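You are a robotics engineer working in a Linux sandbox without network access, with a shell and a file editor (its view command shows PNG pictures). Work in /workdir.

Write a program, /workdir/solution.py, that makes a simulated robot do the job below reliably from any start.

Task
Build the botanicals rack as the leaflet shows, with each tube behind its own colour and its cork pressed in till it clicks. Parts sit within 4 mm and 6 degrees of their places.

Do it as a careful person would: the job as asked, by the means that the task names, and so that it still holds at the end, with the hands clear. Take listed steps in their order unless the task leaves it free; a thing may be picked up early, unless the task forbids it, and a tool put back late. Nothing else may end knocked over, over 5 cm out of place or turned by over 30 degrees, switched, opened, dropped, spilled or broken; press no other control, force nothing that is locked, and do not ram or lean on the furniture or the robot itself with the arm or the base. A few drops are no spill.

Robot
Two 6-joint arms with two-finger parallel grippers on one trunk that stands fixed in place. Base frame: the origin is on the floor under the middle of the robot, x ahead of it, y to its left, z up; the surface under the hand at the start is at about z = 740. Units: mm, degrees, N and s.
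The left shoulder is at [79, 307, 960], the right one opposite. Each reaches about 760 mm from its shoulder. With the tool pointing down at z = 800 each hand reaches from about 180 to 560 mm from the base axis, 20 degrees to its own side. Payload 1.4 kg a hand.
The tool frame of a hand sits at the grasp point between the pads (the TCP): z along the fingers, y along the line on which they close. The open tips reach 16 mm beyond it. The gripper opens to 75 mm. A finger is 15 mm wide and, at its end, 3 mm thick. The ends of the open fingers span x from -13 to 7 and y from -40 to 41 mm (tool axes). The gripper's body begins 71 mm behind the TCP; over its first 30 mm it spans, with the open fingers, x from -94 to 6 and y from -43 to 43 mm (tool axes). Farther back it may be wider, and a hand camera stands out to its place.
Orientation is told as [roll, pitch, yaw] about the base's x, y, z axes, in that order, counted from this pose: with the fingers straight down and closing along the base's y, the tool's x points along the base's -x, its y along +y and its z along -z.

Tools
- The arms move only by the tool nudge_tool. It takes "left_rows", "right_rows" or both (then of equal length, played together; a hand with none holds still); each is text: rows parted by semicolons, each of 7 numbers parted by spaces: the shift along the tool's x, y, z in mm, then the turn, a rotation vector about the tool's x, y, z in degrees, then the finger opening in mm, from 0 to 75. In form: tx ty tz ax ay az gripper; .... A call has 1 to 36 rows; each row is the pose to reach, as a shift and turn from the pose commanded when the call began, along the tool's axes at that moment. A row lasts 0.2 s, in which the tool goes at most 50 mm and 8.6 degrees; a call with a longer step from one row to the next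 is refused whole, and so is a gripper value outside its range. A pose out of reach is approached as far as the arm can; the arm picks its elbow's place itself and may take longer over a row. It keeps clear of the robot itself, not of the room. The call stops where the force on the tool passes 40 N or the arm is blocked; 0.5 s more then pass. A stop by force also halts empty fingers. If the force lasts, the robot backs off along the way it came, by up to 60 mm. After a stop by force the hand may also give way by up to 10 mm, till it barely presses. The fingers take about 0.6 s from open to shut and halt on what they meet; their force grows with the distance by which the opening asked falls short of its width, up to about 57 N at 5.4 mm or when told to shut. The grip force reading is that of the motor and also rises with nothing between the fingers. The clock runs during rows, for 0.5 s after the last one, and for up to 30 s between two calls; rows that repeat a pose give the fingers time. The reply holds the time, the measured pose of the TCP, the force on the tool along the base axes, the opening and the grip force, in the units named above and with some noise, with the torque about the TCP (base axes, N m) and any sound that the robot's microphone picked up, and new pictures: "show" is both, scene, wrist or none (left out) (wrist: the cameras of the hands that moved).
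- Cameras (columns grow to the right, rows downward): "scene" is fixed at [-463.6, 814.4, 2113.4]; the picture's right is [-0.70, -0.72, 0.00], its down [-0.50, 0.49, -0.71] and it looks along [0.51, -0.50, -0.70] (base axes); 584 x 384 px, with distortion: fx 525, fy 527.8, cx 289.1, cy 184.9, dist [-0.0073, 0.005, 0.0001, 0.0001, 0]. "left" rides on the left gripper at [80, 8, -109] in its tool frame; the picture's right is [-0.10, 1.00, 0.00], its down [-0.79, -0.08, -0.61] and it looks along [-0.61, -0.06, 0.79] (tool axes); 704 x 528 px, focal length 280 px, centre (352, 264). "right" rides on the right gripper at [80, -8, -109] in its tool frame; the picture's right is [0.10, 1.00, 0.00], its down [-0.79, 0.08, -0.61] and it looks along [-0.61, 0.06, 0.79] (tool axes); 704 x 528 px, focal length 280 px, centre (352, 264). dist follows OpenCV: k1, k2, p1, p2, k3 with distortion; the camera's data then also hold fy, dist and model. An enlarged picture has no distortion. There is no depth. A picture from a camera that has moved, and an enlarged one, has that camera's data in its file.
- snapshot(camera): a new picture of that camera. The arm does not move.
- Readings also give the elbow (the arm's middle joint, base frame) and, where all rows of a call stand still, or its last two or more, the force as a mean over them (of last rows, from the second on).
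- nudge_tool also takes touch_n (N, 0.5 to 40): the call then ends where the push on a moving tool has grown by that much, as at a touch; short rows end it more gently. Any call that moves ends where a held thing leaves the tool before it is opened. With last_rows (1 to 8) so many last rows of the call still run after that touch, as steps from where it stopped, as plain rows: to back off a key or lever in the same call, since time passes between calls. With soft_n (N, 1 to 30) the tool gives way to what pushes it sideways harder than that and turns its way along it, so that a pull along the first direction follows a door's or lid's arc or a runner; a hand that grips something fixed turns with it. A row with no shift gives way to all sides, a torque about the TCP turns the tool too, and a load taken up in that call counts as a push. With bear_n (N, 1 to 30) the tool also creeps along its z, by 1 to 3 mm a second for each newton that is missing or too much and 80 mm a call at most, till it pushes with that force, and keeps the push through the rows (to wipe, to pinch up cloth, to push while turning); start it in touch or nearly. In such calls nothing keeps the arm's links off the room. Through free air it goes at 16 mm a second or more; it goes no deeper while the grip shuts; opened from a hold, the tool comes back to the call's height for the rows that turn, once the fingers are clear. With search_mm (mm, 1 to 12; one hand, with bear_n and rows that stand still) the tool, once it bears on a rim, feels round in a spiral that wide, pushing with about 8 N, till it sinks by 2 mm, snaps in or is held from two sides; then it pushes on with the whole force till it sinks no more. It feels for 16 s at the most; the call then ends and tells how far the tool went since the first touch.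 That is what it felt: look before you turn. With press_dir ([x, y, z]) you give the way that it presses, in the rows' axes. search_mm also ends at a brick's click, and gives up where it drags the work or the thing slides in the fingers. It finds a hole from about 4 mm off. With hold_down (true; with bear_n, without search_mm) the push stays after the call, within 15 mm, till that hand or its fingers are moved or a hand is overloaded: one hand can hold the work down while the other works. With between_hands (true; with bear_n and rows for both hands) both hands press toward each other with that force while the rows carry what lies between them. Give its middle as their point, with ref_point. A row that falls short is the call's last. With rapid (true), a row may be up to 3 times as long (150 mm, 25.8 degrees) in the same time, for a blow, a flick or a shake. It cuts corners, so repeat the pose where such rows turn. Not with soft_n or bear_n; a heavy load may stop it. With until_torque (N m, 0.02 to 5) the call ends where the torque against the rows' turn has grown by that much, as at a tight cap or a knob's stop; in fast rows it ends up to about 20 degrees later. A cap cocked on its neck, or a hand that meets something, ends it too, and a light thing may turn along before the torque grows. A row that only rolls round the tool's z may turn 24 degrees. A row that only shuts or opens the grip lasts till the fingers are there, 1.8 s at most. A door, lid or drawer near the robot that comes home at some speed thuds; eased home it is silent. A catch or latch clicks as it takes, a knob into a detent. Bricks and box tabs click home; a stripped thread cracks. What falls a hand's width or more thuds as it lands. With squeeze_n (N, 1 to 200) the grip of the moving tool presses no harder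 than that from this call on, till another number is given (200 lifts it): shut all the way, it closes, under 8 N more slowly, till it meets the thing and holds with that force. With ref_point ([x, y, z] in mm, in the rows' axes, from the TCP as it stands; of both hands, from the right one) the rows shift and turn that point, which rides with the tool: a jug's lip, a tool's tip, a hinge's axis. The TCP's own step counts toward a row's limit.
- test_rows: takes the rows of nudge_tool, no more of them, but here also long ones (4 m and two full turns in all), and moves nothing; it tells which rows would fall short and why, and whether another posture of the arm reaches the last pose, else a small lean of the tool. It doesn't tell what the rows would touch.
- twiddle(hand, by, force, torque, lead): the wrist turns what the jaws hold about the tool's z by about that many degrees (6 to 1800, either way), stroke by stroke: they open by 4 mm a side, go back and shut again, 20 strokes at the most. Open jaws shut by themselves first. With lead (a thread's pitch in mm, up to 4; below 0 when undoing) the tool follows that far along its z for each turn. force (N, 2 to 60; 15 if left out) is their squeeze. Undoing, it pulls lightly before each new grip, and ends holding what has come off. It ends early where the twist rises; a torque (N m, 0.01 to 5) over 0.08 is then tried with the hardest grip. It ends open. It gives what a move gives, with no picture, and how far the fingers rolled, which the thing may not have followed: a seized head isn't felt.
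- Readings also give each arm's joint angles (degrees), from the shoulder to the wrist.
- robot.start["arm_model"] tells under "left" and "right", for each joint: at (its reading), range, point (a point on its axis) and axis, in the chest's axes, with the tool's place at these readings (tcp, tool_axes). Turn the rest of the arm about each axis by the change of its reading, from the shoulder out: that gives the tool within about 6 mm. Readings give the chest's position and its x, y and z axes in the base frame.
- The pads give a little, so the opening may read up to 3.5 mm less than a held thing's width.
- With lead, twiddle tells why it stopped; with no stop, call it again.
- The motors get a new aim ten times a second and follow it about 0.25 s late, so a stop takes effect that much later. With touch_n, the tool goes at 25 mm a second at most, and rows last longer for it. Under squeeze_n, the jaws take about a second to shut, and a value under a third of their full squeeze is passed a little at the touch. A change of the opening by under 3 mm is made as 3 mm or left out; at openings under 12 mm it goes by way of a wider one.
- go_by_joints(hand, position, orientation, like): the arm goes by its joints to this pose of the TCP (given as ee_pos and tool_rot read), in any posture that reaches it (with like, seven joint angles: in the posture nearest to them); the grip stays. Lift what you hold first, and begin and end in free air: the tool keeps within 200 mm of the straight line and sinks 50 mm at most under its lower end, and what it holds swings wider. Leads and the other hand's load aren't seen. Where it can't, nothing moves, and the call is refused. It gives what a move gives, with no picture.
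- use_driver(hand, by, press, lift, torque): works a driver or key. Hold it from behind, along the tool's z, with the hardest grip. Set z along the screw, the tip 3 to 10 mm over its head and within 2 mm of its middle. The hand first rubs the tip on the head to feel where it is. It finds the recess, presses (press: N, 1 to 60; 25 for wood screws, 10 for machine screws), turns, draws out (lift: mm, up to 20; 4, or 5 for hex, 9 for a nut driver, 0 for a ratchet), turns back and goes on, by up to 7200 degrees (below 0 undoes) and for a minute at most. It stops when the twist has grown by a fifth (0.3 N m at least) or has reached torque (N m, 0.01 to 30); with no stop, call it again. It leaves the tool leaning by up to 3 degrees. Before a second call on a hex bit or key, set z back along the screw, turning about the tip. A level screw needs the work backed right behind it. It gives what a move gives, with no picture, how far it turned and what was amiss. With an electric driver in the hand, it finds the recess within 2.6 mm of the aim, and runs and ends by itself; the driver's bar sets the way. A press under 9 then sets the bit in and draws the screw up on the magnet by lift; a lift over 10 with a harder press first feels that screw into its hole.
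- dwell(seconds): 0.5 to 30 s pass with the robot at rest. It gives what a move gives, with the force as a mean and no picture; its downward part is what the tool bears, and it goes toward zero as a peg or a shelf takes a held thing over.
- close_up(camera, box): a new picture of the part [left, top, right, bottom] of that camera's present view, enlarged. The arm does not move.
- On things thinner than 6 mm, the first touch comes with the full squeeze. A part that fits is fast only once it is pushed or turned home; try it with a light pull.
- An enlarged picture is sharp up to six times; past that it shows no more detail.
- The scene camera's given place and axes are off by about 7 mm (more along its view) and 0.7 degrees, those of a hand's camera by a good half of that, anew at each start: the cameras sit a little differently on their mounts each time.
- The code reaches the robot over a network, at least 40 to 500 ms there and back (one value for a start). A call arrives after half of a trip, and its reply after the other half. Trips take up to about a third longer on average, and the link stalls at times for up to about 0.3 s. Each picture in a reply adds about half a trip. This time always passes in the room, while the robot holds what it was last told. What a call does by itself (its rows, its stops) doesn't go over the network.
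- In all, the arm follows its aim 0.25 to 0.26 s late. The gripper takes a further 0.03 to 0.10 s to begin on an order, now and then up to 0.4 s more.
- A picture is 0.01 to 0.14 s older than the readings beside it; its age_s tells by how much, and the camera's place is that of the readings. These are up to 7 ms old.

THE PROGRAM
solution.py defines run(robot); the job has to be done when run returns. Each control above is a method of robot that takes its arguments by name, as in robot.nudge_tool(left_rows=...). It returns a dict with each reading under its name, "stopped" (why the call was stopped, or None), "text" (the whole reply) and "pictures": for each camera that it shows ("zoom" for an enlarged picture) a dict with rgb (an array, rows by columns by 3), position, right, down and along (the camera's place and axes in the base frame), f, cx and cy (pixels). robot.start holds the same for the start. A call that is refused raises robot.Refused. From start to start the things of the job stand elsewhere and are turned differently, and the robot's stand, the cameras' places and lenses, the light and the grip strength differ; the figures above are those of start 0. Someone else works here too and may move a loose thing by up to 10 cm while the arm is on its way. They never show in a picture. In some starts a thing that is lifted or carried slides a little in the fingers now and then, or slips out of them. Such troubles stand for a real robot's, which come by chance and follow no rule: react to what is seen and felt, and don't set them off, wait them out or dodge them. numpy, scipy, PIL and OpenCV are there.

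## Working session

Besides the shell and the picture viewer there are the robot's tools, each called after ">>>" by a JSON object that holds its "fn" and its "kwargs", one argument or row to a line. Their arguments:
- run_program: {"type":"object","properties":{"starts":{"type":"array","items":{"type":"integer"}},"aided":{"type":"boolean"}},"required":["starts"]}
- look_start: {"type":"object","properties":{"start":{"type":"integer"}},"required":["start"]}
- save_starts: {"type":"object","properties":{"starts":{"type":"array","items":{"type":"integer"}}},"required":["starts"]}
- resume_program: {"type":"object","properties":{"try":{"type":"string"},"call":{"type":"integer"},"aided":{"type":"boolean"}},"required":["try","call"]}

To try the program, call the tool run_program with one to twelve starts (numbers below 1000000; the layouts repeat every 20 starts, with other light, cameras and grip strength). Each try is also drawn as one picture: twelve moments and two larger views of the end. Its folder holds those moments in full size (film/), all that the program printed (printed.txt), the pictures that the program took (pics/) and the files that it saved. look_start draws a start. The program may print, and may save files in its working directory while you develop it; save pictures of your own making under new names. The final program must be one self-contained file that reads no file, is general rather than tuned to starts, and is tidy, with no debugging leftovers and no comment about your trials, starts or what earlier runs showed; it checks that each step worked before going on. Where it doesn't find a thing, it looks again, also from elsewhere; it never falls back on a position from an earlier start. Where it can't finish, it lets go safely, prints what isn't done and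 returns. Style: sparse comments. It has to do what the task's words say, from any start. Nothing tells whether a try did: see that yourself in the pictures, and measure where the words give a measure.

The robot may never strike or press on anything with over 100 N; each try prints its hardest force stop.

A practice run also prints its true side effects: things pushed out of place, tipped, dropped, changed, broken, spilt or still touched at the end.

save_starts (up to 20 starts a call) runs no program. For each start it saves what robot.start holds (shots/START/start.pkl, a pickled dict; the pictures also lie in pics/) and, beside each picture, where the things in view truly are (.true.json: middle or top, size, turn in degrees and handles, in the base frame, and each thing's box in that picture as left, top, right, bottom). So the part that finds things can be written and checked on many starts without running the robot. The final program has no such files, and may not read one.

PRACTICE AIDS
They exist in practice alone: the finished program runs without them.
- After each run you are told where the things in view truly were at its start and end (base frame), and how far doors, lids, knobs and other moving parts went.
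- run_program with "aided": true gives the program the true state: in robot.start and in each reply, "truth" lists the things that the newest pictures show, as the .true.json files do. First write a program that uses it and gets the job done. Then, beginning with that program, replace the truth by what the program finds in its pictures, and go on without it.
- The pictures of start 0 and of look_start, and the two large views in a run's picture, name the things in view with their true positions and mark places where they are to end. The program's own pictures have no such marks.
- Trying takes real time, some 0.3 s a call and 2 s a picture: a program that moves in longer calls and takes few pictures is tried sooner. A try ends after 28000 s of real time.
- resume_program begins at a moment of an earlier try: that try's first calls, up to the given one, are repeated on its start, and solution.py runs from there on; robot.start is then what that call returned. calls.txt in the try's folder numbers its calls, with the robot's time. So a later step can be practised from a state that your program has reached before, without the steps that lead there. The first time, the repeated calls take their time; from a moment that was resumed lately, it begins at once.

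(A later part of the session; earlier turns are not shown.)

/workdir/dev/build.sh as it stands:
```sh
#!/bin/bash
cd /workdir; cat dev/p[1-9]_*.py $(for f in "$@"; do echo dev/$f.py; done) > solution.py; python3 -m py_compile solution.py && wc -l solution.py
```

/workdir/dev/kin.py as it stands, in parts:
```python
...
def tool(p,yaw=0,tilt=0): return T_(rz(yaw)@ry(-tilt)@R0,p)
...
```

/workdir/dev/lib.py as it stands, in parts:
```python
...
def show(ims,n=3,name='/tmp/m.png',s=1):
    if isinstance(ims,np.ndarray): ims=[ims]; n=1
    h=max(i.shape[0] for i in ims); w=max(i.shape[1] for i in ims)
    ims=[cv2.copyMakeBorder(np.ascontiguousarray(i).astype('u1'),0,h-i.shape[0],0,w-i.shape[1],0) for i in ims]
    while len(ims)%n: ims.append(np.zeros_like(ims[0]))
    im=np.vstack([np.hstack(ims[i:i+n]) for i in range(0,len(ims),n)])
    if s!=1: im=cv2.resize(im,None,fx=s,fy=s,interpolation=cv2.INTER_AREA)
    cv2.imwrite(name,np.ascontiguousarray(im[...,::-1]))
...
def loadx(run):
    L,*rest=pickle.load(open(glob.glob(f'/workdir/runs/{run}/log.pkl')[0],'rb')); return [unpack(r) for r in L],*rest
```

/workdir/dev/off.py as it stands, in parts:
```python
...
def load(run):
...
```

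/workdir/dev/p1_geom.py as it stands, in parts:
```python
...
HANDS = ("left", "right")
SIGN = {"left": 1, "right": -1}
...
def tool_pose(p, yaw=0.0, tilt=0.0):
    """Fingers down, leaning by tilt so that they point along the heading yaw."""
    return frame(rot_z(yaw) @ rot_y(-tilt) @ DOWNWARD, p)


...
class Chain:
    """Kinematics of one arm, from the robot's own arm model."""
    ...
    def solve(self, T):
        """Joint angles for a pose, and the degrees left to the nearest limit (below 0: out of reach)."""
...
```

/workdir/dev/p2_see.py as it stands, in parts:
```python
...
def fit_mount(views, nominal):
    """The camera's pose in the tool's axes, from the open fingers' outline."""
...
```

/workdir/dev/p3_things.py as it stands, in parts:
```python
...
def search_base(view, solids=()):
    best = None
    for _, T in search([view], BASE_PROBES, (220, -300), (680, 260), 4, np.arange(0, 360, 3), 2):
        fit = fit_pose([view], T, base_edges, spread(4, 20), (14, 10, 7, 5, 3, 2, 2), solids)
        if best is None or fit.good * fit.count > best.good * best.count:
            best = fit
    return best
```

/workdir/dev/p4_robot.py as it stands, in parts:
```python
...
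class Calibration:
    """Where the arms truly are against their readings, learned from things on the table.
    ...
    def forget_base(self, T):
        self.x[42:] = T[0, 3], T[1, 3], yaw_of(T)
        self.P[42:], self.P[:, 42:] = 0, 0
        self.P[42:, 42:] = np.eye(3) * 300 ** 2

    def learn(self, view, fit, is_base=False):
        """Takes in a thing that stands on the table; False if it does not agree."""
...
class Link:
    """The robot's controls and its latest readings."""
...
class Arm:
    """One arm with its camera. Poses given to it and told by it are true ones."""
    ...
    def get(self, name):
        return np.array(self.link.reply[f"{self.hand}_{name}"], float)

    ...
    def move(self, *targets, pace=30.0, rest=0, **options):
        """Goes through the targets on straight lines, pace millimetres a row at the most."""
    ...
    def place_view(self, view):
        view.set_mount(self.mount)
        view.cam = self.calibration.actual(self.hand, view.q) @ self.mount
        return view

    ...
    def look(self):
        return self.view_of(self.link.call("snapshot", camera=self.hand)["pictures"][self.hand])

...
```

View /tmp/m.png

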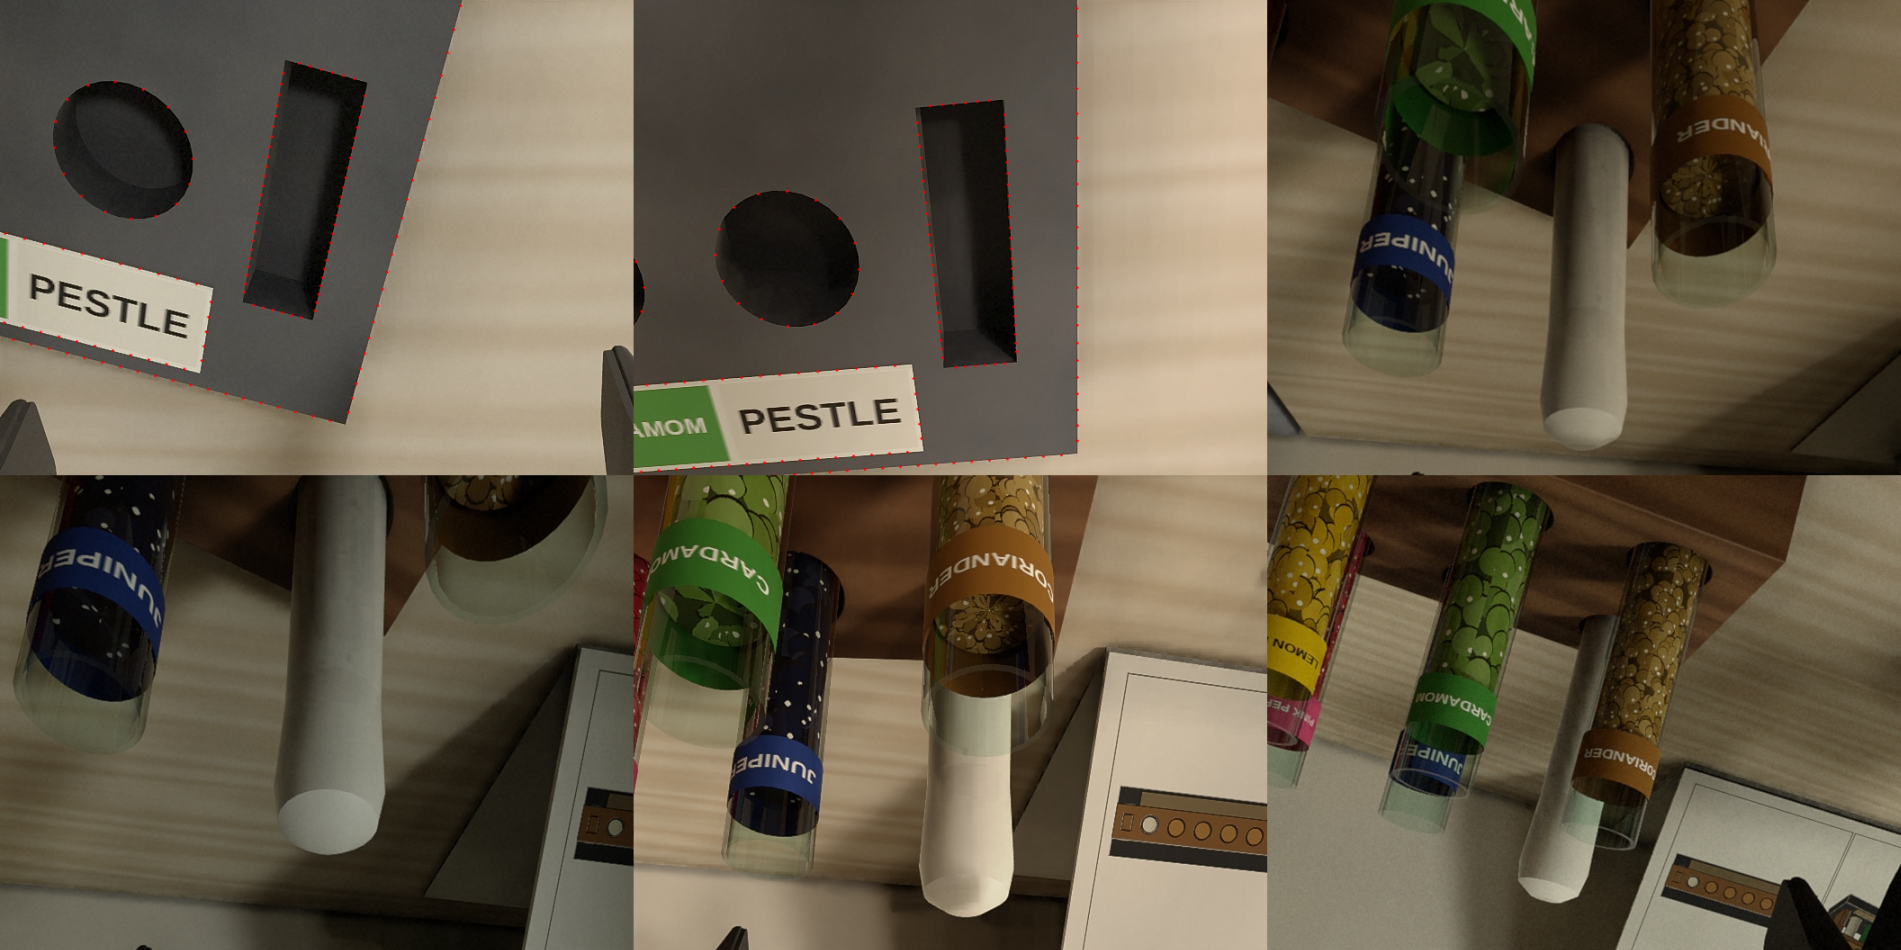

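```bash
cd /workdir
python3 - <<'E'
import sys; sys.path.insert(0,'/workdir/dev')
from lib import *
V,x,tr=loadx('008_start3'); V2,x,tr=loadx('008_start2')
show([v.rgb for v in V+V2 if v.tag=='survey'],5,s=.55)
E
```

```text
(no output)
```

View /tmp/m.png

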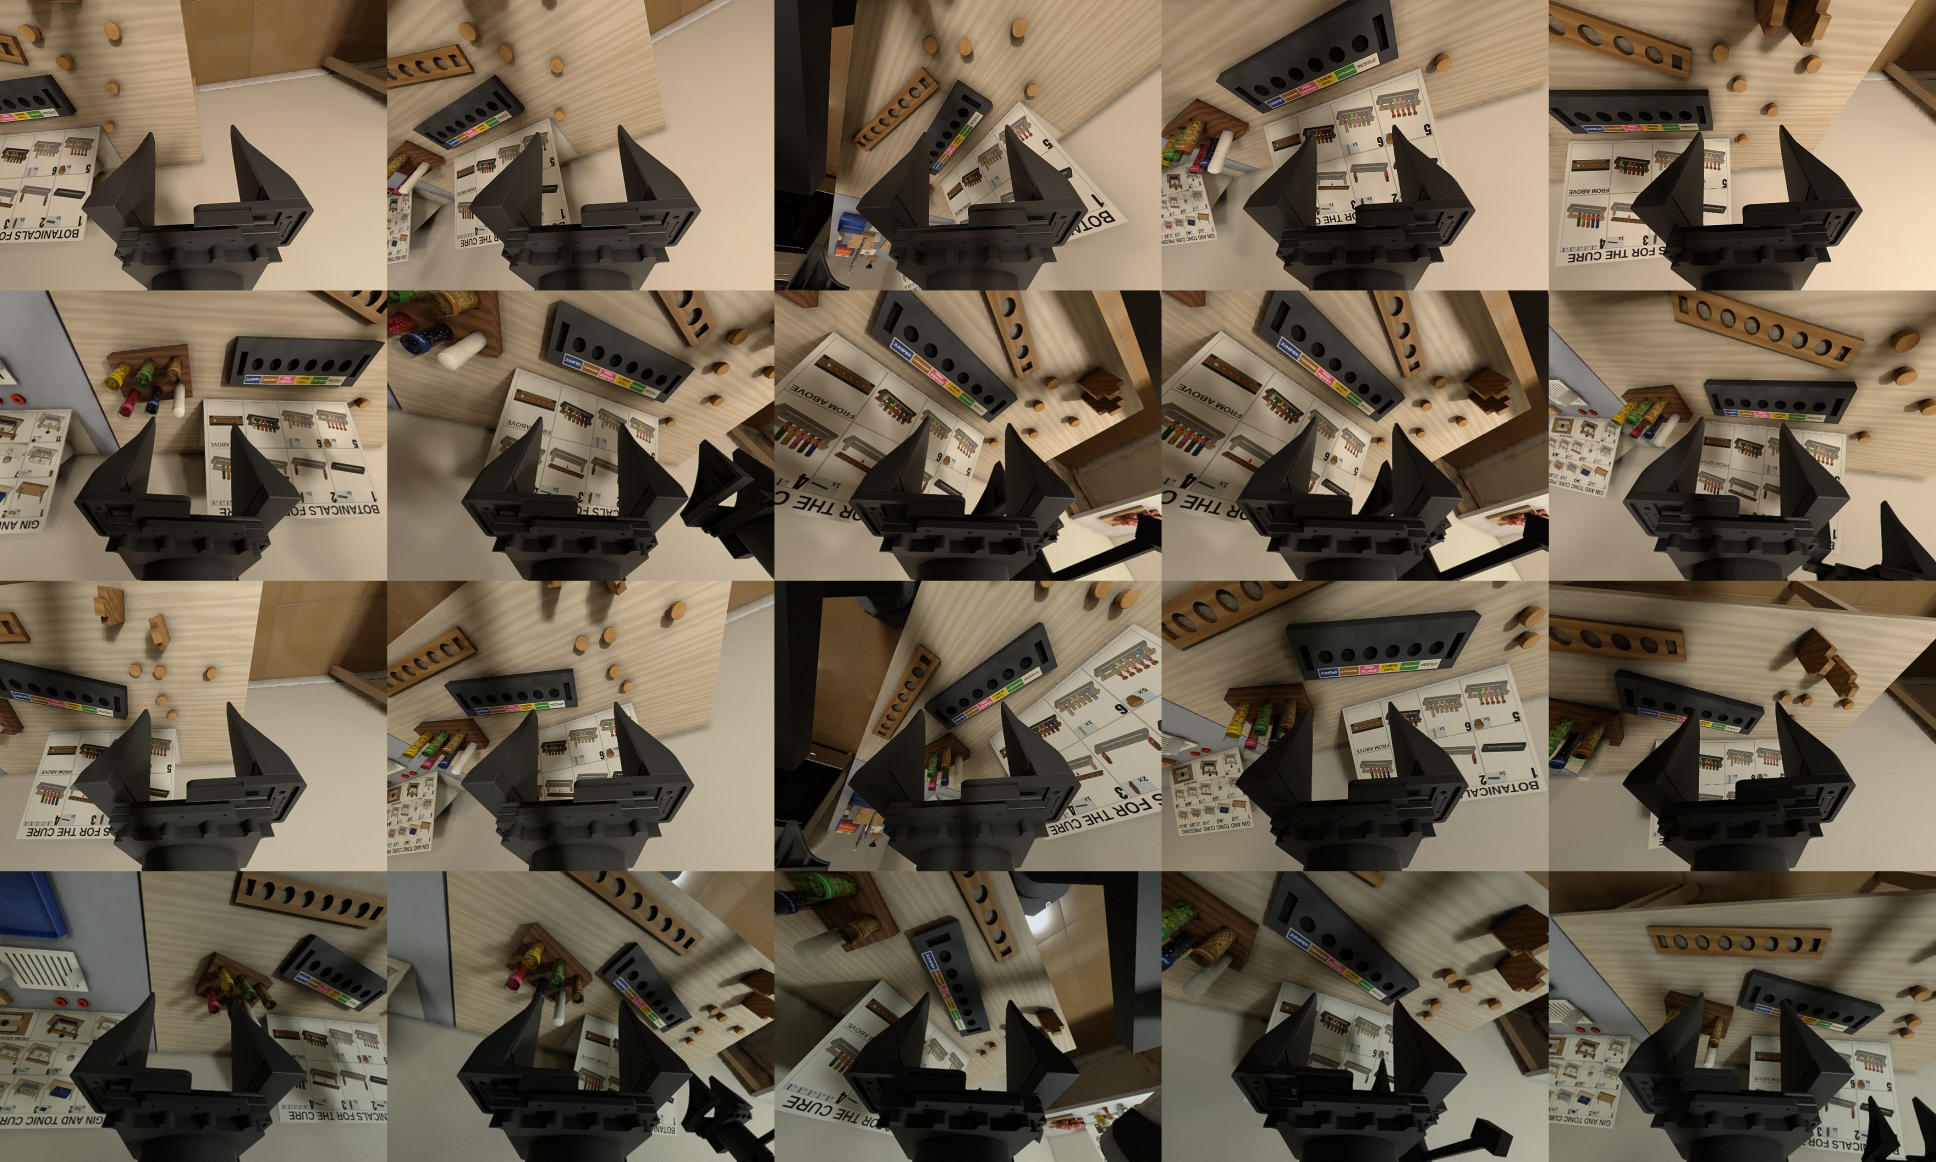

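```bash
cd /workdir; cut -c1-260 runs/008_start3/calls.txt | sed -n 44,62p; python3 - <<'E'
import sys; sys.path.insert(0,'/workdir/dev')
from lib import *
V,x,tr=loadx('008_start3')
for v in V: print(v.tag,v.hand,v.tool[:3,3],v.q)
E
```

```text
44 68.7 s nudge_tool
45 73.1 s nudge_tool
46 73.3 s snapshot
47 73.6 s close_up
48 75.5 s nudge_tool
49 76.8 s nudge_tool
50 78.9 s nudge_tool
51 79.2 s snapshot
52 81.5 s nudge_tool
53 81.7 s snapshot
54 83.6 s nudge_tool
55 83.8 s snapshot
56 84.9 s nudge_tool
57 85.1 s snapshot
58 88.2 s nudge_tool
59 88.4 s snapshot
60 94.2 s nudge_tool
61 94.4 s snapshot
62 94.8 s close_up
survey left [ 400.01  380.17 1021.64] [-12.5   24.    65.13  85.92  88.33 -12.37]
survey left [ 428.57  228.15 1009.94] [11.13 25.09 66.05 79.18 87.93 -8.59]
survey left [372.97  70.49 999.87] [ 37.27  33.23  56.22  85.32  89.16 -12.21]
survey left [398.86 -38.91 960.09] [ 46.76  36.65  60.97  61.29 102.3   28.91]
survey left [301.31  88.11 948.53] [ 41.79   8.3  101.78  60.44 102.46  50.4 ]
side left [243.24 131.73 866.78] [ 38.04   2.87 127.58  43.82  92.54  37.91]
sidez left [243.24 131.73 866.78] [ 38.04   2.87 127.58  43.82  92.54  37.91]
side left [241.4  132.02 870.46] [ 42.49  -1.44 130.86  38.76  87.37  -8.17]
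sidez left [241.4  132.02 870.46] [ 42.49  -1.44 130.86  38.76  87.37  -8.17]
side left [257.6  181.45 867.93] [ 27.24  -0.92 131.13  43.1   91.26  25.17]
sidez left [257.6  181.45 867.93] [ 27.24  -0.92 131.13  43.1   91.26  25.17]
side left [256.51 185.28 866.51] [ 31.15  -5.44 135.54  38.6   86.05 -19.8 ]
sidez left [256.51 185.28 866.51] [ 31.15  -5.44 135.54  38.6   86.05 -19.8 ]
cork left [308.91  64.83 861.65] [ 44.72  12.48 118.29  32.51 103.51  46.11]
corkz left [308.91  64.83 861.65] [ 44.72  12.48 118.29  32.51 103.51  46.11]
cork left [367.75  96.76 863.46] [ 34.36  16.85 112.4   31.9  100.88  36.17]
corkz left [367.75  96.76 863.46] [ 34.36  16.85 112.4   31.9  100.88  36.17]
cork left [332.92 232.92 861.09] [ 13.92  -1.58 134.58  25.65  94.41  16.38]
corkz left [332.91 232.92 861.09] [ 13.92  -1.58 134.58  25.65  94.41  16.38]
rail left [278.04 -81.42 868.37] [59.8  50.68 57.04 70.5  89.8   3.63]
railz left [278.04 -81.41 868.36] [59.8  50.69 57.03 70.51 89.8   3.63]
base left [431.44   9.51 862.83] [36.33 47.09 64.12 58.8  94.57 38.43]
basez left [431.44   9.51 862.83] [36.33 47.09 64.12 58.8  94.57 38.43]
survey right [ 399.51 -382.32 1021.86] [-12.5   23.6   65.61  85.46  89.07 -12.62]
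survey right [ 429.7  -228.29 1010.14] [11.18 25.63 65.2  79.69 88.25 -8.47]
survey right [ 389.88 -121.84 1003.5 ] [ 29.16  28.06  63.27  82.13  89.   -10.66]
survey right [ 390.46 -121.66 1003.77] [ 29.14  28.11  63.12  82.11  88.99 -10.66]
survey right [ 285.45 -119.53  972.87] [ 44.12   7.45  97.79  72.68 110.95  51.07]
lemon right [ 504.31 -488.63  918.66] [-26.39  31.82  79.83  41.43  73.54 -26.16]
lemonz right [ 504.31 -488.63  918.66] [-26.39  31.82  79.83  41.43  73.54 -26.16]
corian right [ 370.92 -433.64  922.17] [-26.54  -6.15 128.83  21.88  76.34 -27.8 ]
corianz right [ 370.92 -433.64  922.17] [-26.54  -6.15 128.83  21.88  76.34 -27.8 ]
pink right [ 508.22 -499.76  911.97] [-25.64  27.81  89.71  28.39  78.43 -26.94]
pinkz right [ 508.22 -499.76  911.97] [-25.64  27.81  89.71  28.39  78.43 -26.94]
pestle right [ 441.06 -421.93  923.64] [-19.7    7.29 114.69  22.37  79.78 -21.57]
pestlez right [ 441.06 -421.93  923.64] [-19.7    7.29 114.69  22.37  79.78 -21.57]
rail right [ 229.05 -249.18  903.01] [ 21.8  -10.56 131.61  59.79  85.44 -41.3 ]
railz right [ 229.05 -249.18  903.01] [ 21.8  -10.56 131.61  59.79  85.44 -41.3 ]
```

View /workdir/runs/008_start3/film.png

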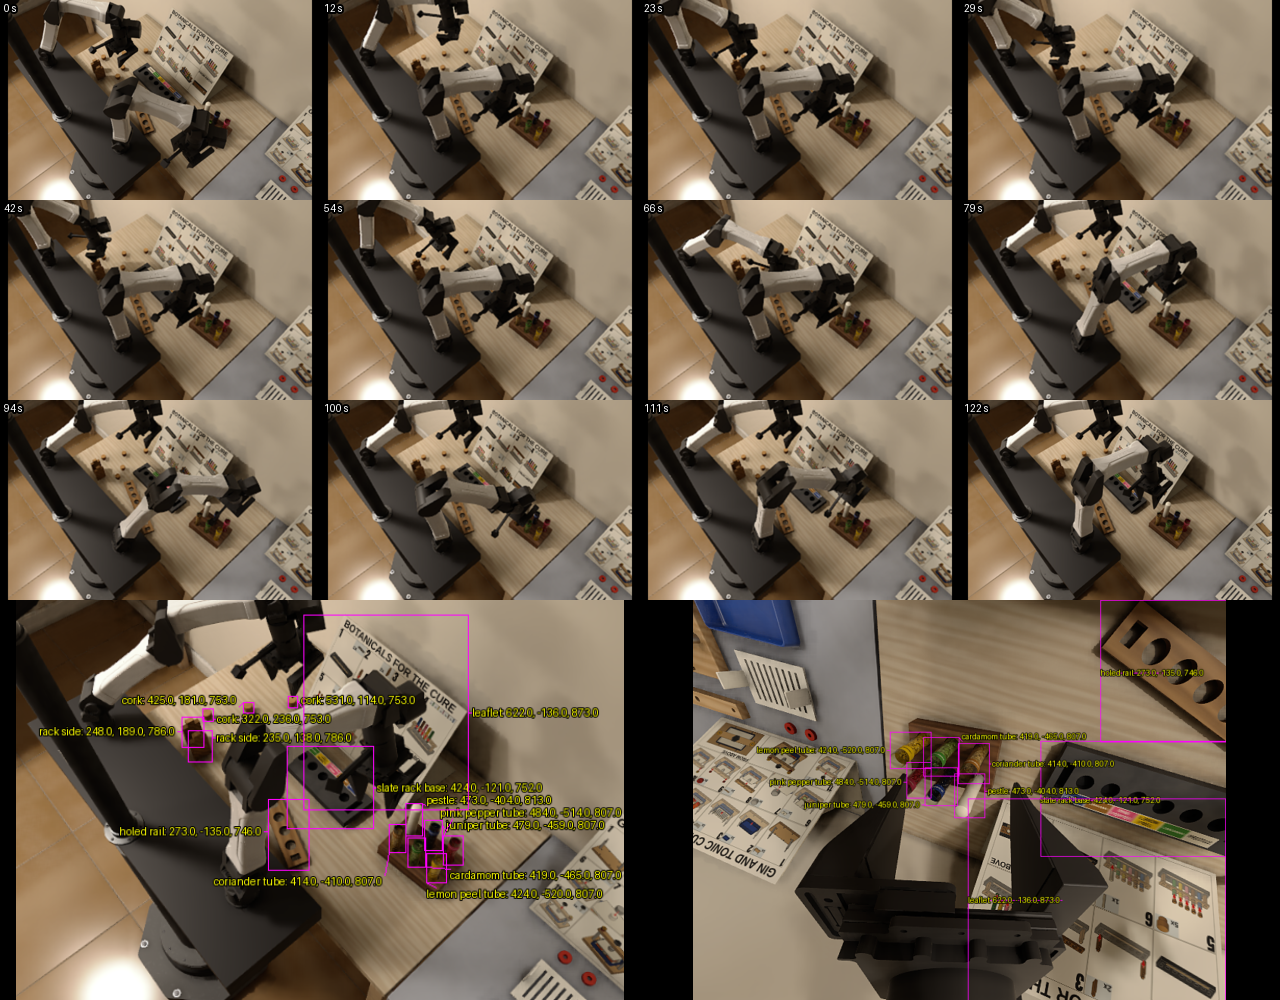

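```bash
cd /workdir; cat > dev/dbg.py <<'E'


# ---- dev logging
import pickle as _pk, time as _tm
LOG=[]; _out=open('log.txt','w')
def say(*a):
    _out.write(' '.join(np.array2string(x,precision=2,suppress_small=True) if isinstance(x,np.ndarray) else f'{x:.2f}' if isinstance(x,float) else str(x) for x in a)+'\n'); _out.flush()
def keep(tag,v,*more): LOG.append((tag,v.hand,v.rgb.astype('u1'),v.f,v.centre+.5,v.q,v.tool,v.width,v.cam,v.mount)+more)
_call=Link.call; _n=[0]
def _logged(self,name,**k):
    r=_call(self,name,**k); _n[0]+=1
    if name in('snapshot','close_up'): say(' #%d'%_n[0],name); return r
    h='left' if 'left_rows' in k or k.get('hand')=='left' else 'right'
    o={a:b for a,b in k.items() if 'rows' not in a or a=='last_rows'}; rows=k.get(h+'_rows','').split(';')
    extra=[l for l in r['text'].split('\n') if l and not any(l.startswith(p) for p in('time','left_','right_','chest'))]
    say(' #%d'%_n[0],h[0],len(rows),'['+' '.join('%.1f'%float(v) for v in rows[-1].split())+']',o or '','->',r[h+'_ee_pos'],r[h+'_tool_rot'],'F',r[h+'_contact_force'],'w',r[h+'_gripper_width'],r['stopped'] or '',' | '.join(extra)[:300])
    return r
Link.call=_logged
E
cat > dev/x6.py <<'E'
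SURVEY=((270,330,1010,0,0),(410,330,1000,5,8),(420,170,985,-25,12),(400,-10,960,-15,25),(350,60,975,-55,5),(270,90,990,0,3))
def run(robot):
    link=Link(robot); cal=Calibration(robot.start); arms={h:Arm(link,cal,h) for h in HANDS}
    park=lambda h: tool_pose((230,SIGN[h]*400,1000),SIGN[h]*20)
    for h in HANDS: arms[h].move(park(h),pace=45)
    first=True; allv=[]
    for h in HANDS:
        a=arms[h]; s=SIGN[h]; views=[]
        for x,y,z,yaw,tilt in SURVEY:
            a.move(tool_pose((x,s*y,z),s*yaw,tilt),pace=45,rest=1); views.append(a.look())
        a.move(park(h),pace=45)
        a.mount=fit_mount(views,a.nominal)
        for v in views[::-1]:
            a.place_view(v); f=search_base(v); ok=None
            if f.good>.6 and f.count>100:
                if first: cal.forget_base(f.T); first=False
                ok=cal.learn(v,f,True)
            say(h,round(f.good,2),f.count,ok)
        allv+=views
    for v in allv: keep('survey',arms[v.hand].place_view(v))
    _pk.dump((LOG,cal.x,None),open('log.pkl','wb'))
E
dev/build.sh dbg x6; python3 - <<'E'
import sys; sys.path.insert(0,'/workdir/dev')
from lib import *
K=Chain(pickle.load(open('/workdir/shots/0/start.pkl','rb')),'left')
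for x,y,z,yaw,tilt in ((230,400,1000,20,0),(270,330,1010,0,0),(410,330,1000,5,8),(420,170,985,-25,12),(400,-10,960,-15,25),(350,60,975,-55,5),(270,90,990,0,3)): print(K.solve(tool_pose((x,y,z),yaw,tilt)))
E
```

```text
766 solution.py
(array([-28.59,  -6.73, 106.38,  80.36,  90.  ,  -8.57]), np.float64(7.639823236265272))
(array([ -6.76,  -3.27, 100.95,  82.32,  90.  ,  -6.74]), np.float64(5.677007358943911))
(array([-4.93, 20.36, 75.06, 76.58, 90.01,  0.09]), np.float64(11.420394863487786))
(array([19.94, 23.46, 74.15, 70.44, 88.95, -4.93]), np.float64(17.56260610613589))
(array([ 44.18,  30.36,  71.11,  56.38, 101.9 ,  26.87]), np.float64(31.618654921223424))
(array([ 40.69,  28.95,  68.62,  77.59,  88.77, -14.23]), np.float64(10.411121088796392))
(array([40.55, 10.48, 90.4 , 76.85, 91.95, 40.53]), np.float64(11.148292896173984))
```

>>> {"fn": "run_program", "kwargs": {
  "starts": [20,21,22,23,24,25,26,27,28,29],
  "aided": true
}}

```text
start 20: the program ran to its end; ended at 39 s after 28 calls; force stops 0; side effects: none; picture: runs/009_start20/film.png
truly, at the start (base frame, mm): slate rack base middle [469.0, -28.0, 752.0], turned -102.0 degrees; rack side middle [399.0, 212.0, 786.0], turned -101.0 degrees; rack side middle [338.0, 322.0, 786.0], turned -100.0 degrees; holed rail middle [324.0, -119.0, 746.0], turned 94.0 degrees; juniper tube middle [536.0, -380.0, 807.0], turned -111.0 degrees; coriander tube middle [499.0, -307.0, 807.0], turned -111.0 degrees; pink pepper tube middle [516.0, -431.0, 807.0], turned -111.0 degrees; lemon peel tube middle [460.0, -410.0, 807.0], turned -111.0 degrees; cardamom tube middle [479.0, -359.0, 807.0], turned -111.0 degrees; pestle middle [555.0, -328.0, 813.0], turned -111.0 degrees;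 cork middle [337.0, 188.0, 753.0], turned -62.0 degrees; cork middle [569.0, 173.0, 753.0], turned 175.0 degrees; cork middle [431.0, 274.0, 753.0], turned -100.0 degrees; cork middle [485.0, 176.0, 753.0], turned -85.0 degrees; cork middle [508.0, 226.0, 753.0], turned -76.0 degrees; curing dish middle [372.0, -785.0, 758.0], turned -90.0 degrees
truly, at the end (base frame, mm): slate rack base middle [469.0, -28.0, 752.0], turned -102.0 degrees; rack side middle [399.0, 212.0, 786.0], turned -101.0 degrees; rack side middle [338.0, 322.0, 786.0], turned -100.0 degrees; holed rail middle [324.0, -119.0, 746.0], turned 94.0 degrees; juniper tube middle [536.0, -380.0, 807.0], turned -111.0 degrees; coriander tube middle [499.0, -307.0, 807.0], turned -111.0 degrees; pink pepper tube middle [516.0, -431.0, 807.0], turned -111.0 degrees; lemon peel tube middle [460.0, -410.0, 807.0], turned -111.0 degrees; cardamom tube middle [479.0, -359.0, 807.0], turned -111.0 degrees; pestle middle [555.0, -328.0, 813.0], turned -111.0 degrees; cork middle [337.0, 188.0, 753.0], turned -62.0 degrees; cork middle [569.0, 173.0, 753.0], turned 175.0 degrees; cork middle [431.0, 274.0, 753.0], turned -100.0 degrees; cork middle [485.0, 176.0, 753.0], turned -85.0 degrees; cork middle [508.0, 226.0, 753.0], turned -76.0 degrees; filling block middle [507.0, -369.0, 758.0], turned -111.0 degrees

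start 21: the program ran to its end; ended at 39 s after 28 calls; force stops 0; side effects: none; picture: runs/009_start21/film.png
truly, at the start (base frame, mm): slate rack base middle [406.0, -49.0, 752.0], turned -96.0 degrees; rack side middle [323.0, 171.0, 786.0], turned -79.0 degrees; rack side middle [325.0, 299.0, 786.0], turned -63.0 degrees; holed rail middle [278.0, -20.0, 746.0], turned -92.0 degrees; juniper tube middle [459.0, -361.0, 807.0], turned -102.0 degrees; coriander tube middle [412.0, -295.0, 807.0], turned -102.0 degrees; pink pepper tube middle [448.0, -415.0, 807.0], turned -102.0 degrees; lemon peel tube middle [389.0, -402.0, 807.0], turned -102.0 degrees; cardamom tube middle [401.0, -348.0, 807.0], turned -102.0 degrees; pestle middle [471.0, -307.0, 813.0], turned -102.0 degrees; cork middle [421.0, 175.0, 753.0], turned -99.0 degrees; cork middle [344.0, 225.0, 753.0], turned -81.0 degrees; cork middle [487.0, 331.0, 753.0], turned 104.0 degrees; cork middle [470.0, 166.0, 753.0], turned -98.0 degrees; cork middle [559.0, 265.0, 753.0], turned -75.0 degrees; filling block middle [430.0, -355.0, 758.0], turned -102.0 degrees
truly, at the end (base frame, mm): slate rack base middle [406.0, -49.0, 752.0], turned -96.0 degrees; rack side middle [323.0, 171.0, 786.0], turned -79.0 degrees; rack side middle [325.0, 299.0, 786.0], turned -63.0 degrees; holed rail middle [278.0, -20.0, 746.0], turned -92.0 degrees; juniper tube middle [459.0, -361.0, 807.0], turned -102.0 degrees; coriander tube middle [412.0, -295.0, 807.0], turned -102.0 degrees; pink pepper tube middle [448.0, -415.0, 807.0], turned -102.0 degrees; lemon peel tube middle [389.0, -402.0, 807.0], turned -102.0 degrees; cardamom tube middle [401.0, -348.0, 807.0],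 turned -102.0 degrees; pestle middle [471.0, -307.0, 813.0], turned -102.0 degrees; cork middle [421.0, 175.0, 753.0], turned -99.0 degrees; cork middle [344.0, 225.0, 753.0], turned -81.0 degrees; cork middle [487.0, 331.0, 753.0], turned 104.0 degrees; cork middle [470.0, 166.0, 753.0], turned -98.0 degrees; cork middle [559.0, 265.0, 753.0], turned -75.0 degrees; filling block middle [430.0, -355.0, 758.0], turned -102.0 degrees

start 22: the program ran to its end; ended at 39 s after 28 calls; force stops 0; side effects: none; picture: runs/009_start22/film.png
truly, at the start (base frame, mm): slate rack base middle [478.0, 29.0, 752.0], turned 71.0 degrees; rack side middle [315.0, 246.0, 786.0], turned -109.0 degrees; rack side middle [361.0, 323.0, 786.0], turned -79.0 degrees; holed rail middle [322.0, -136.0, 746.0], turned -93.0 degrees; juniper tube middle [546.0, -268.0, 807.0], turned -109.0 degrees; coriander tube middle [507.0, -197.0, 807.0], turned -109.0 degrees; pink pepper tube middle [527.0, -320.0, 807.0], turned -109.0 degrees; lemon peel tube middle [471.0, -300.0, 807.0], turned -109.0 degrees; cardamom tube middle [489.0, -248.0, 807.0], turned -109.0 degrees; pestle middle [564.0, -217.0, 813.0], turned -109.0 degrees; cork middle [435.0, 241.0, 753.0], turned -91.0 degrees; cork middle [445.0, 298.0, 753.0], turned -75.0 degrees; cork middle [459.0, 423.0, 753.0], turned 177.0 degrees; cork middle [575.0, 306.0, 753.0], turned -56.0 degrees; cork middle [522.0, 286.0, 753.0], turned -110.0 degrees; curing dish middle [372.0, -735.0, 758.0], turned -90.0 degrees
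truly, at the end (base frame, mm): slate rack base middle [478.0, 29.0, 752.0], turned 71.0 degrees; rack side middle [315.0, 246.0, 786.0], turned -109.0 degrees; rack side middle [361.0, 323.0, 786.0], turned -79.0 degrees; holed rail middle [322.0, -136.0, 746.0], turned -93.0 degrees; juniper tube middle [546.0, -268.0, 807.0], turned -109.0 degrees; coriander tube middle [507.0, -197.0, 807.0], turned -109.0 degrees; pink pepper tube middle [527.0, -320.0, 807.0], turned -109.0 degrees; lemon peel tube middle [471.0, -300.0, 807.0], turned -109.0 degrees; cardamom tube middle [489.0, -248.0, 807.0], turned -109.0 degrees; pestle middle [564.0, -217.0, 813.0], turned -109.0 degrees; cork middle [435.0, 241.0, 753.0], turned -91.0 degrees; cork middle [445.0, 298.0, 753.0], turned -75.0 degrees; cork middle [459.0, 423.0, 753.0], turned 177.0 degrees; cork middle [575.0, 306.0, 753.0], turned -56.0 degrees; cork middle [522.0, 286.0, 753.0], turned -110.0 degrees; filling block middle [517.0, -258.0, 758.0], turned -109.0 degrees

start 23: the program ran to its end; ended at 42 s after 28 calls; force stops 0; side effects: none; picture: runs/009_start23/film.png
truly, at the start (base frame, mm): slate rack base middle [424.0, -121.0, 752.0], turned 89.0 degrees; rack side middle [235.0, 138.0, 786.0], turned -94.0 degrees; rack side middle [248.0, 189.0, 786.0], turned -95.0 degrees; holed rail middle [273.0, -135.0, 746.0], turned 71.0 degrees; juniper tube middle [479.0, -459.0, 807.0], turned -84.0 degrees; coriander tube middle [414.0, -410.0, 807.0], turned -84.0 degrees; pink pepper tube middle [484.0, -514.0, 807.0], turned -84.0 degrees; lemon peel tube middle [424.0, -520.0, 807.0], turned -84.0 degrees; cardamom tube middle [419.0, -465.0, 807.0], turned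 -84.0 degrees; pestle middle [473.0, -404.0, 813.0], turned -84.0 degrees; cork middle [301.0, 73.0, 753.0], turned -150.0 degrees; cork middle [358.0, 105.0, 753.0], turned -114.0 degrees; cork middle [322.0, 236.0, 753.0], turned -92.0 degrees; cork middle [531.0, 114.0, 753.0], turned -105.0 degrees; cork middle [425.0, 181.0, 753.0], turned -89.0 degrees; filling block middle [449.0, -462.0, 758.0], turned -84.0 degrees
truly, at the end (base frame, mm): slate rack base middle [424.0, -121.0, 752.0], turned 89.0 degrees; rack side middle [235.0, 138.0, 786.0], turned -94.0 degrees; rack side middle [248.0, 189.0, 786.0], turned -95.0 degrees; holed rail middle [273.0, -135.0, 746.0], turned 71.0 degrees; juniper tube middle [479.0, -459.0, 807.0], turned -84.0 degrees; coriander tube middle [414.0, -410.0, 807.0], turned -84.0 degrees; pink pepper tube middle [484.0, -514.0, 807.0], turned -84.0 degrees; lemon peel tube middle [424.0, -520.0, 807.0], turned -84.0 degrees; cardamom tube middle [419.0, -465.0, 807.0], turned -84.0 degrees; pestle middle [473.0, -404.0, 813.0], turned -84.0 degrees; cork middle [301.0, 73.0, 753.0], turned -150.0 degrees; cork middle [358.0, 105.0, 753.0], turned -114.0 degrees; cork middle [322.0, 236.0, 753.0], turned -92.0 degrees; cork middle [531.0, 114.0, 753.0], turned -105.0 degrees; cork middle [425.0, 181.0, 753.0], turned -89.0 degrees; filling block middle [449.0, -462.0, 758.0], turned -84.0 degrees

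start 24: the program ran to its end; ended at 52 s after 28 calls; force stops 0; side effects: none; picture: runs/009_start24/film.png
truly, at the start (base frame, mm): slate rack base middle [413.0, -100.0, 752.0], turned -70.0 degrees; rack side middle [350.0, 120.0, 786.0], turned -130.0 degrees; rack side middle [267.0, 159.0, 786.0], turned -104.0 degrees; holed rail middle [259.0, -154.0, 746.0], turned -89.0 degrees; juniper tube middle [453.0, -392.0, 807.0], turned -83.0 degrees; coriander tube middle [387.0, -345.0, 807.0], turned -83.0 degrees; pink pepper tube middle [460.0, -446.0, 807.0], turned -83.0 degrees; lemon peel tube middle [401.0, -454.0, 807.0], turned -83.0 degrees; cardamom tube middle [394.0, -399.0, 807.0], turned -83.0 degrees; pestle middle [447.0, -337.0, 813.0], turned -83.0 degrees; cork middle [525.0, 171.0, 753.0], turned -64.0 degrees; cork middle [332.0, 186.0, 753.0], turned -61.0 degrees; cork middle [381.0, 281.0, 753.0], turned -88.0 degrees; cork middle [432.0, 207.0, 753.0], turned -101.0 degrees; cork middle [480.0, 277.0, 753.0], turned 9.0 degrees; filling block middle [424.0, -395.0, 758.0], turned -83.0 degrees
truly, at the end (base frame, mm): slate rack base middle [413.0, -100.0, 752.0], turned -70.0 degrees; rack side middle [350.0, 120.0, 786.0], turned -130.0 degrees; rack side middle [267.0, 159.0, 786.0], turned -104.0 degrees; holed rail middle [259.0, -154.0, 746.0], turned -89.0 degrees; juniper tube middle [453.0, -392.0, 807.0], turned -83.0 degrees; coriander tube middle [387.0, -345.0, 807.0], turned -83.0 degrees; pink pepper tube middle [460.0, -446.0, 807.0], turned -83.0 degrees; lemon peel tube middle [401.0, -454.0, 807.0], turned -83.0 degrees; cardamom tube middle [394.0, -399.0, 807.0], turned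 -83.0 degrees; pestle middle [447.0, -337.0, 813.0], turned -83.0 degrees; cork middle [525.0, 171.0, 753.0], turned -64.0 degrees; cork middle [332.0, 186.0, 753.0], turned -61.0 degrees; cork middle [381.0, 281.0, 753.0], turned -88.0 degrees; cork middle [480.0, 277.0, 753.0], turned 9.0 degrees; filling block middle [424.0, -395.0, 758.0], turned -83.0 degrees

start 25: the program ran to its end; ended at 48 s after 28 calls; force stops 0; side effects: none; picture: runs/009_start25/film.png
truly, at the start (base frame, mm): slate rack base middle [465.0, 38.0, 752.0], turned -84.0 degrees; rack side middle [412.0, 266.0, 786.0], turned -88.0 degrees; rack side middle [316.0, 324.0, 786.0], turned -83.0 degrees; holed rail middle [326.0, 18.0, 746.0], turned -80.0 degrees; juniper tube middle [430.0, -278.0, 807.0], turned -99.0 degrees; coriander tube middle [380.0, -214.0, 807.0], turned -99.0 degrees; pink pepper tube middle [421.0, -332.0, 807.0], turned -99.0 degrees; lemon peel tube middle [362.0, -322.0, 807.0], turned -99.0 degrees; cardamom tube middle [371.0, -268.0, 807.0], turned -99.0 degrees; pestle middle [439.0, -223.0, 813.0], turned -99.0 degrees; cork middle [470.0, 236.0, 753.0], turned -84.0 degrees; cork middle [576.0, 238.0, 753.0], turned -77.0 degrees; cork middle [497.0, 383.0, 753.0], turned -97.0 degrees; cork middle [613.0, 155.0, 753.0], turned -103.0 degrees; cork middle [523.0, 275.0, 753.0], turned -58.0 degrees; filling block middle [401.0, -273.0, 758.0], turned -99.0 degrees
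truly, at the end (base frame, mm): slate rack base middle [465.0, 38.0, 752.0], turned -84.0 degrees; rack side middle [412.0, 266.0, 786.0], turned -88.0 degrees; rack side middle [316.0, 324.0, 786.0], turned -83.0 degrees; holed rail middle [326.0, 18.0, 746.0], turned -80.0 degrees; juniper tube middle [430.0, -278.0, 807.0], turned -99.0 degrees; coriander tube middle [380.0, -214.0, 807.0], turned -99.0 degrees; pink pepper tube middle [421.0, -332.0, 807.0], turned -99.0 degrees; lemon peel tube middle [362.0, -322.0, 807.0], turned -99.0 degrees; cardamom tube middle [371.0, -268.0, 807.0], turned -99.0 degrees; pestle middle [439.0, -223.0, 813.0], turned -99.0 degrees; cork middle [470.0, 236.0, 753.0], turned -84.0 degrees; cork middle [497.0, 383.0, 753.0], turned -97.0 degrees; cork middle [613.0, 155.0, 753.0], turned -103.0 degrees; filling block middle [401.0, -273.0, 758.0], turned -99.0 degrees; curing dish middle [372.0, -735.0, 758.0], turned -90.0 degrees

start 26: the program ran to its end; ended at 47 s after 28 calls; force stops 0; side effects: none; picture: runs/009_start26/film.png
truly, at the start (base frame, mm): slate rack base middle [494.0, -12.0, 752.0], turned -122.0 degrees; rack side middle [357.0, 220.0, 786.0], turned -79.0 degrees; rack side middle [404.0, 295.0, 786.0], turned -66.0 degrees; holed rail middle [322.0, 11.0, 746.0], turned 92.0 degrees; juniper tube middle [447.0, -360.0, 807.0], turned -91.0 degrees; coriander tube middle [389.0, -304.0, 807.0], turned -91.0 degrees; pink pepper tube middle [446.0, -415.0, 807.0], turned -91.0 degrees; lemon peel tube middle [386.0, -414.0, 807.0], turned -91.0 degrees; cardamom tube middle [387.0, -359.0, 807.0], turned -91.0 degrees; pestle middle [449.0, -305.0, 813.0],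 turned -91.0 degrees; cork middle [428.0, 194.0, 753.0], turned -99.0 degrees; cork middle [476.0, 227.0, 753.0], turned -95.0 degrees; cork middle [600.0, 361.0, 753.0], turned -42.0 degrees; cork middle [566.0, 218.0, 753.0], turned -91.0 degrees; cork middle [544.0, 337.0, 753.0], turned -95.0 degrees; filling block middle [417.0, -359.0, 758.0], turned -91.0 degrees
truly, at the end (base frame, mm): slate rack base middle [494.0, -12.0, 752.0], turned -122.0 degrees; rack side middle [357.0, 220.0, 786.0], turned -79.0 degrees; rack side middle [404.0, 295.0, 786.0], turned -66.0 degrees; holed rail middle [322.0, 11.0, 746.0], turned 92.0 degrees; juniper tube middle [447.0, -360.0, 807.0], turned -91.0 degrees; coriander tube middle [389.0, -304.0, 807.0], turned -91.0 degrees; pink pepper tube middle [446.0, -415.0, 807.0], turned -91.0 degrees; lemon peel tube middle [386.0, -414.0, 807.0], turned -91.0 degrees; cardamom tube middle [387.0, -359.0, 807.0], turned -91.0 degrees; pestle middle [449.0, -305.0, 813.0], turned -91.0 degrees; cork middle [428.0, 194.0, 753.0], turned -99.0 degrees; cork middle [476.0, 227.0, 753.0], turned -95.0 degrees; cork middle [600.0, 361.0, 753.0], turned -42.0 degrees; cork middle [566.0, 218.0, 753.0], turned -91.0 degrees; cork middle [544.0, 337.0, 753.0], turned -95.0 degrees; filling block middle [417.0, -359.0, 758.0], turned -91.0 degrees

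start 27: the program ran to its end; ended at 42 s after 28 calls; force stops 0; side effects: none; picture: runs/009_start27/film.png
truly, at the start (base frame, mm): slate rack base middle [366.0, -41.0, 752.0], turned -95.0 degrees; rack side middle [253.0, 161.0, 786.0], turned -108.0 degrees; rack side middle [305.0, 266.0, 786.0], turned -67.0 degrees; holed rail middle [231.0, -35.0, 746.0], turned -94.0 degrees; juniper tube middle [360.0, -322.0, 807.0], turned -54.0 degrees; coriander tube middle [279.0, -312.0, 807.0], turned -54.0 degrees; pink pepper tube middle [392.0, -367.0, 807.0], turned -54.0 degrees; lemon peel tube middle [343.0, -402.0, 807.0], turned -54.0 degrees; cardamom tube middle [311.0, -357.0, 807.0], turned -54.0 degrees; pestle middle [327.0, -277.0, 813.0], turned -54.0 degrees; cork middle [319.0, 210.0, 753.0], turned -85.0 degrees; cork middle [401.0, 174.0, 753.0], turned -107.0 degrees; cork middle [376.0, 345.0, 753.0], turned -109.0 degrees; cork middle [481.0, 259.0, 753.0], turned 129.0 degrees; cork middle [316.0, 155.0, 753.0], turned -96.0 degrees; filling block middle [335.0, -339.0, 758.0], turned -54.0 degrees
truly, at the end (base frame, mm): slate rack base middle [366.0, -41.0, 752.0], turned -95.0 degrees; rack side middle [253.0, 161.0, 786.0], turned -108.0 degrees; rack side middle [305.0, 266.0, 786.0], turned -67.0 degrees; holed rail middle [231.0, -35.0, 746.0], turned -94.0 degrees; juniper tube middle [360.0, -322.0, 807.0], turned -54.0 degrees; coriander tube middle [279.0, -312.0, 807.0], turned -54.0 degrees; pink pepper tube middle [392.0, -367.0, 807.0], turned -54.0 degrees; lemon peel tube middle [343.0, -402.0, 807.0], turned -54.0 degrees; cardamom tube middle [311.0, -357.0, 807.0], turned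 -54.0 degrees; pestle middle [327.0, -277.0, 813.0], turned -54.0 degrees; cork middle [319.0, 210.0, 753.0], turned -85.0 degrees; cork middle [401.0, 174.0, 753.0], turned -107.0 degrees; cork middle [376.0, 345.0, 753.0], turned -109.0 degrees; cork middle [481.0, 259.0, 753.0], turned 129.0 degrees; cork middle [316.0, 155.0, 753.0], turned -96.0 degrees; filling block middle [335.0, -339.0, 758.0], turned -54.0 degrees

start 28: the program ran to its end; ended at 42 s after 28 calls; force stops 0; side effects: none; picture: runs/009_start28/film.png
truly, at the start (base frame, mm): slate rack base middle [482.0, -58.0, 752.0], turned -92.0 degrees; rack side middle [345.0, 181.0, 786.0], turned -116.0 degrees; rack side middle [329.0, 243.0, 786.0], turned -96.0 degrees; holed rail middle [343.0, -44.0, 746.0], turned -95.0 degrees; juniper tube middle [414.0, -353.0, 807.0], turned -83.0 degrees; coriander tube middle [348.0, -306.0, 807.0], turned -83.0 degrees; pink pepper tube middle [421.0, -408.0, 807.0], turned -83.0 degrees; lemon peel tube middle [361.0, -415.0, 807.0], turned -83.0 degrees; cardamom tube middle [355.0, -360.0, 807.0], turned -83.0 degrees; pestle middle [408.0, -299.0, 813.0], turned -83.0 degrees; cork middle [403.0, 173.0, 753.0], turned -89.0 degrees; cork middle [440.0, 225.0, 753.0], turned -74.0 degrees; cork middle [445.0, 352.0, 753.0], turned -120.0 degrees; cork middle [476.0, 163.0, 753.0], turned -100.0 degrees; cork middle [540.0, 184.0, 753.0], turned -101.0 degrees; filling block middle [384.0, -357.0, 758.0], turned -83.0 degrees
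truly, at the end (base frame, mm): slate rack base middle [482.0, -58.0, 752.0], turned -92.0 degrees; rack side middle [345.0, 181.0, 786.0], turned -116.0 degrees; rack side middle [329.0, 243.0, 786.0], turned -96.0 degrees; holed rail middle [343.0, -44.0, 746.0], turned -95.0 degrees; juniper tube middle [414.0, -353.0, 807.0], turned -83.0 degrees; coriander tube middle [348.0, -306.0, 807.0], turned -83.0 degrees; pink pepper tube middle [421.0, -408.0, 807.0], turned -83.0 degrees; lemon peel tube middle [361.0, -415.0, 807.0], turned -83.0 degrees; cardamom tube middle [355.0, -360.0, 807.0], turned -83.0 degrees; pestle middle [408.0, -299.0, 813.0], turned -83.0 degrees; cork middle [403.0, 173.0, 753.0], turned -89.0 degrees; cork middle [440.0, 225.0, 753.0], turned -74.0 degrees; cork middle [445.0, 352.0, 753.0], turned -120.0 degrees; cork middle [476.0, 163.0, 753.0], turned -100.0 degrees; cork middle [540.0, 184.0, 753.0], turned -101.0 degrees; filling block middle [384.0, -357.0, 758.0], turned -83.0 degrees

start 29: the program ran to its end; ended at 40 s after 28 calls; force stops 0; side effects: none; picture: runs/009_start29/film.png
truly, at the start (base frame, mm): slate rack base middle [500.0, 30.0, 752.0], turned 74.0 degrees; rack side middle [380.0, 263.0, 786.0], turned -58.0 degrees; rack side middle [393.0, 314.0, 786.0], turned -77.0 degrees; holed rail middle [335.0, -46.0, 746.0], turned -89.0 degrees; juniper tube middle [491.0, -270.0, 807.0], turned -114.0 degrees; coriander tube middle [459.0, -195.0, 807.0], turned -114.0 degrees; pink pepper tube middle [468.0, -320.0, 807.0], turned -114.0 degrees; lemon peel tube middle [413.0, -295.0, 807.0], turned -114.0 degrees; cardamom tube middle [436.0, -245.0, 807.0], turned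 -114.0 degrees; pestle middle [513.0, -219.0, 813.0], turned -114.0 degrees; cork middle [377.0, 187.0, 753.0], turned 12.0 degrees; cork middle [459.0, 259.0, 753.0], turned -91.0 degrees; cork middle [504.0, 401.0, 753.0], turned -98.0 degrees; cork middle [607.0, 273.0, 753.0], turned -91.0 degrees; cork middle [560.0, 362.0, 753.0], turned -59.0 degrees; filling block middle [463.0, -257.0, 758.0], turned -114.0 degrees
truly, at the end (base frame, mm): slate rack base middle [500.0, 30.0, 752.0], turned 74.0 degrees; rack side middle [380.0, 263.0, 786.0], turned -58.0 degrees; rack side middle [393.0, 314.0, 786.0], turned -77.0 degrees; holed rail middle [335.0, -46.0, 746.0], turned -89.0 degrees; juniper tube middle [491.0, -270.0, 807.0], turned -114.0 degrees; coriander tube middle [459.0, -195.0, 807.0], turned -114.0 degrees; pink pepper tube middle [468.0, -320.0, 807.0], turned -114.0 degrees; lemon peel tube middle [413.0, -295.0, 807.0], turned -114.0 degrees; cardamom tube middle [436.0, -245.0, 807.0], turned -114.0 degrees; pestle middle [513.0, -219.0, 813.0], turned -114.0 degrees; cork middle [377.0, 187.0, 753.0], turned 12.0 degrees; cork middle [459.0, 259.0, 753.0], turned -91.0 degrees; cork middle [504.0, 401.0, 753.0], turned -98.0 degrees; cork middle [607.0, 273.0, 753.0], turned -91.0 degrees; cork middle [560.0, 362.0, 753.0], turned -59.0 degrees; filling block middle [463.0, -257.0, 758.0], turned -114.0 degrees
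```

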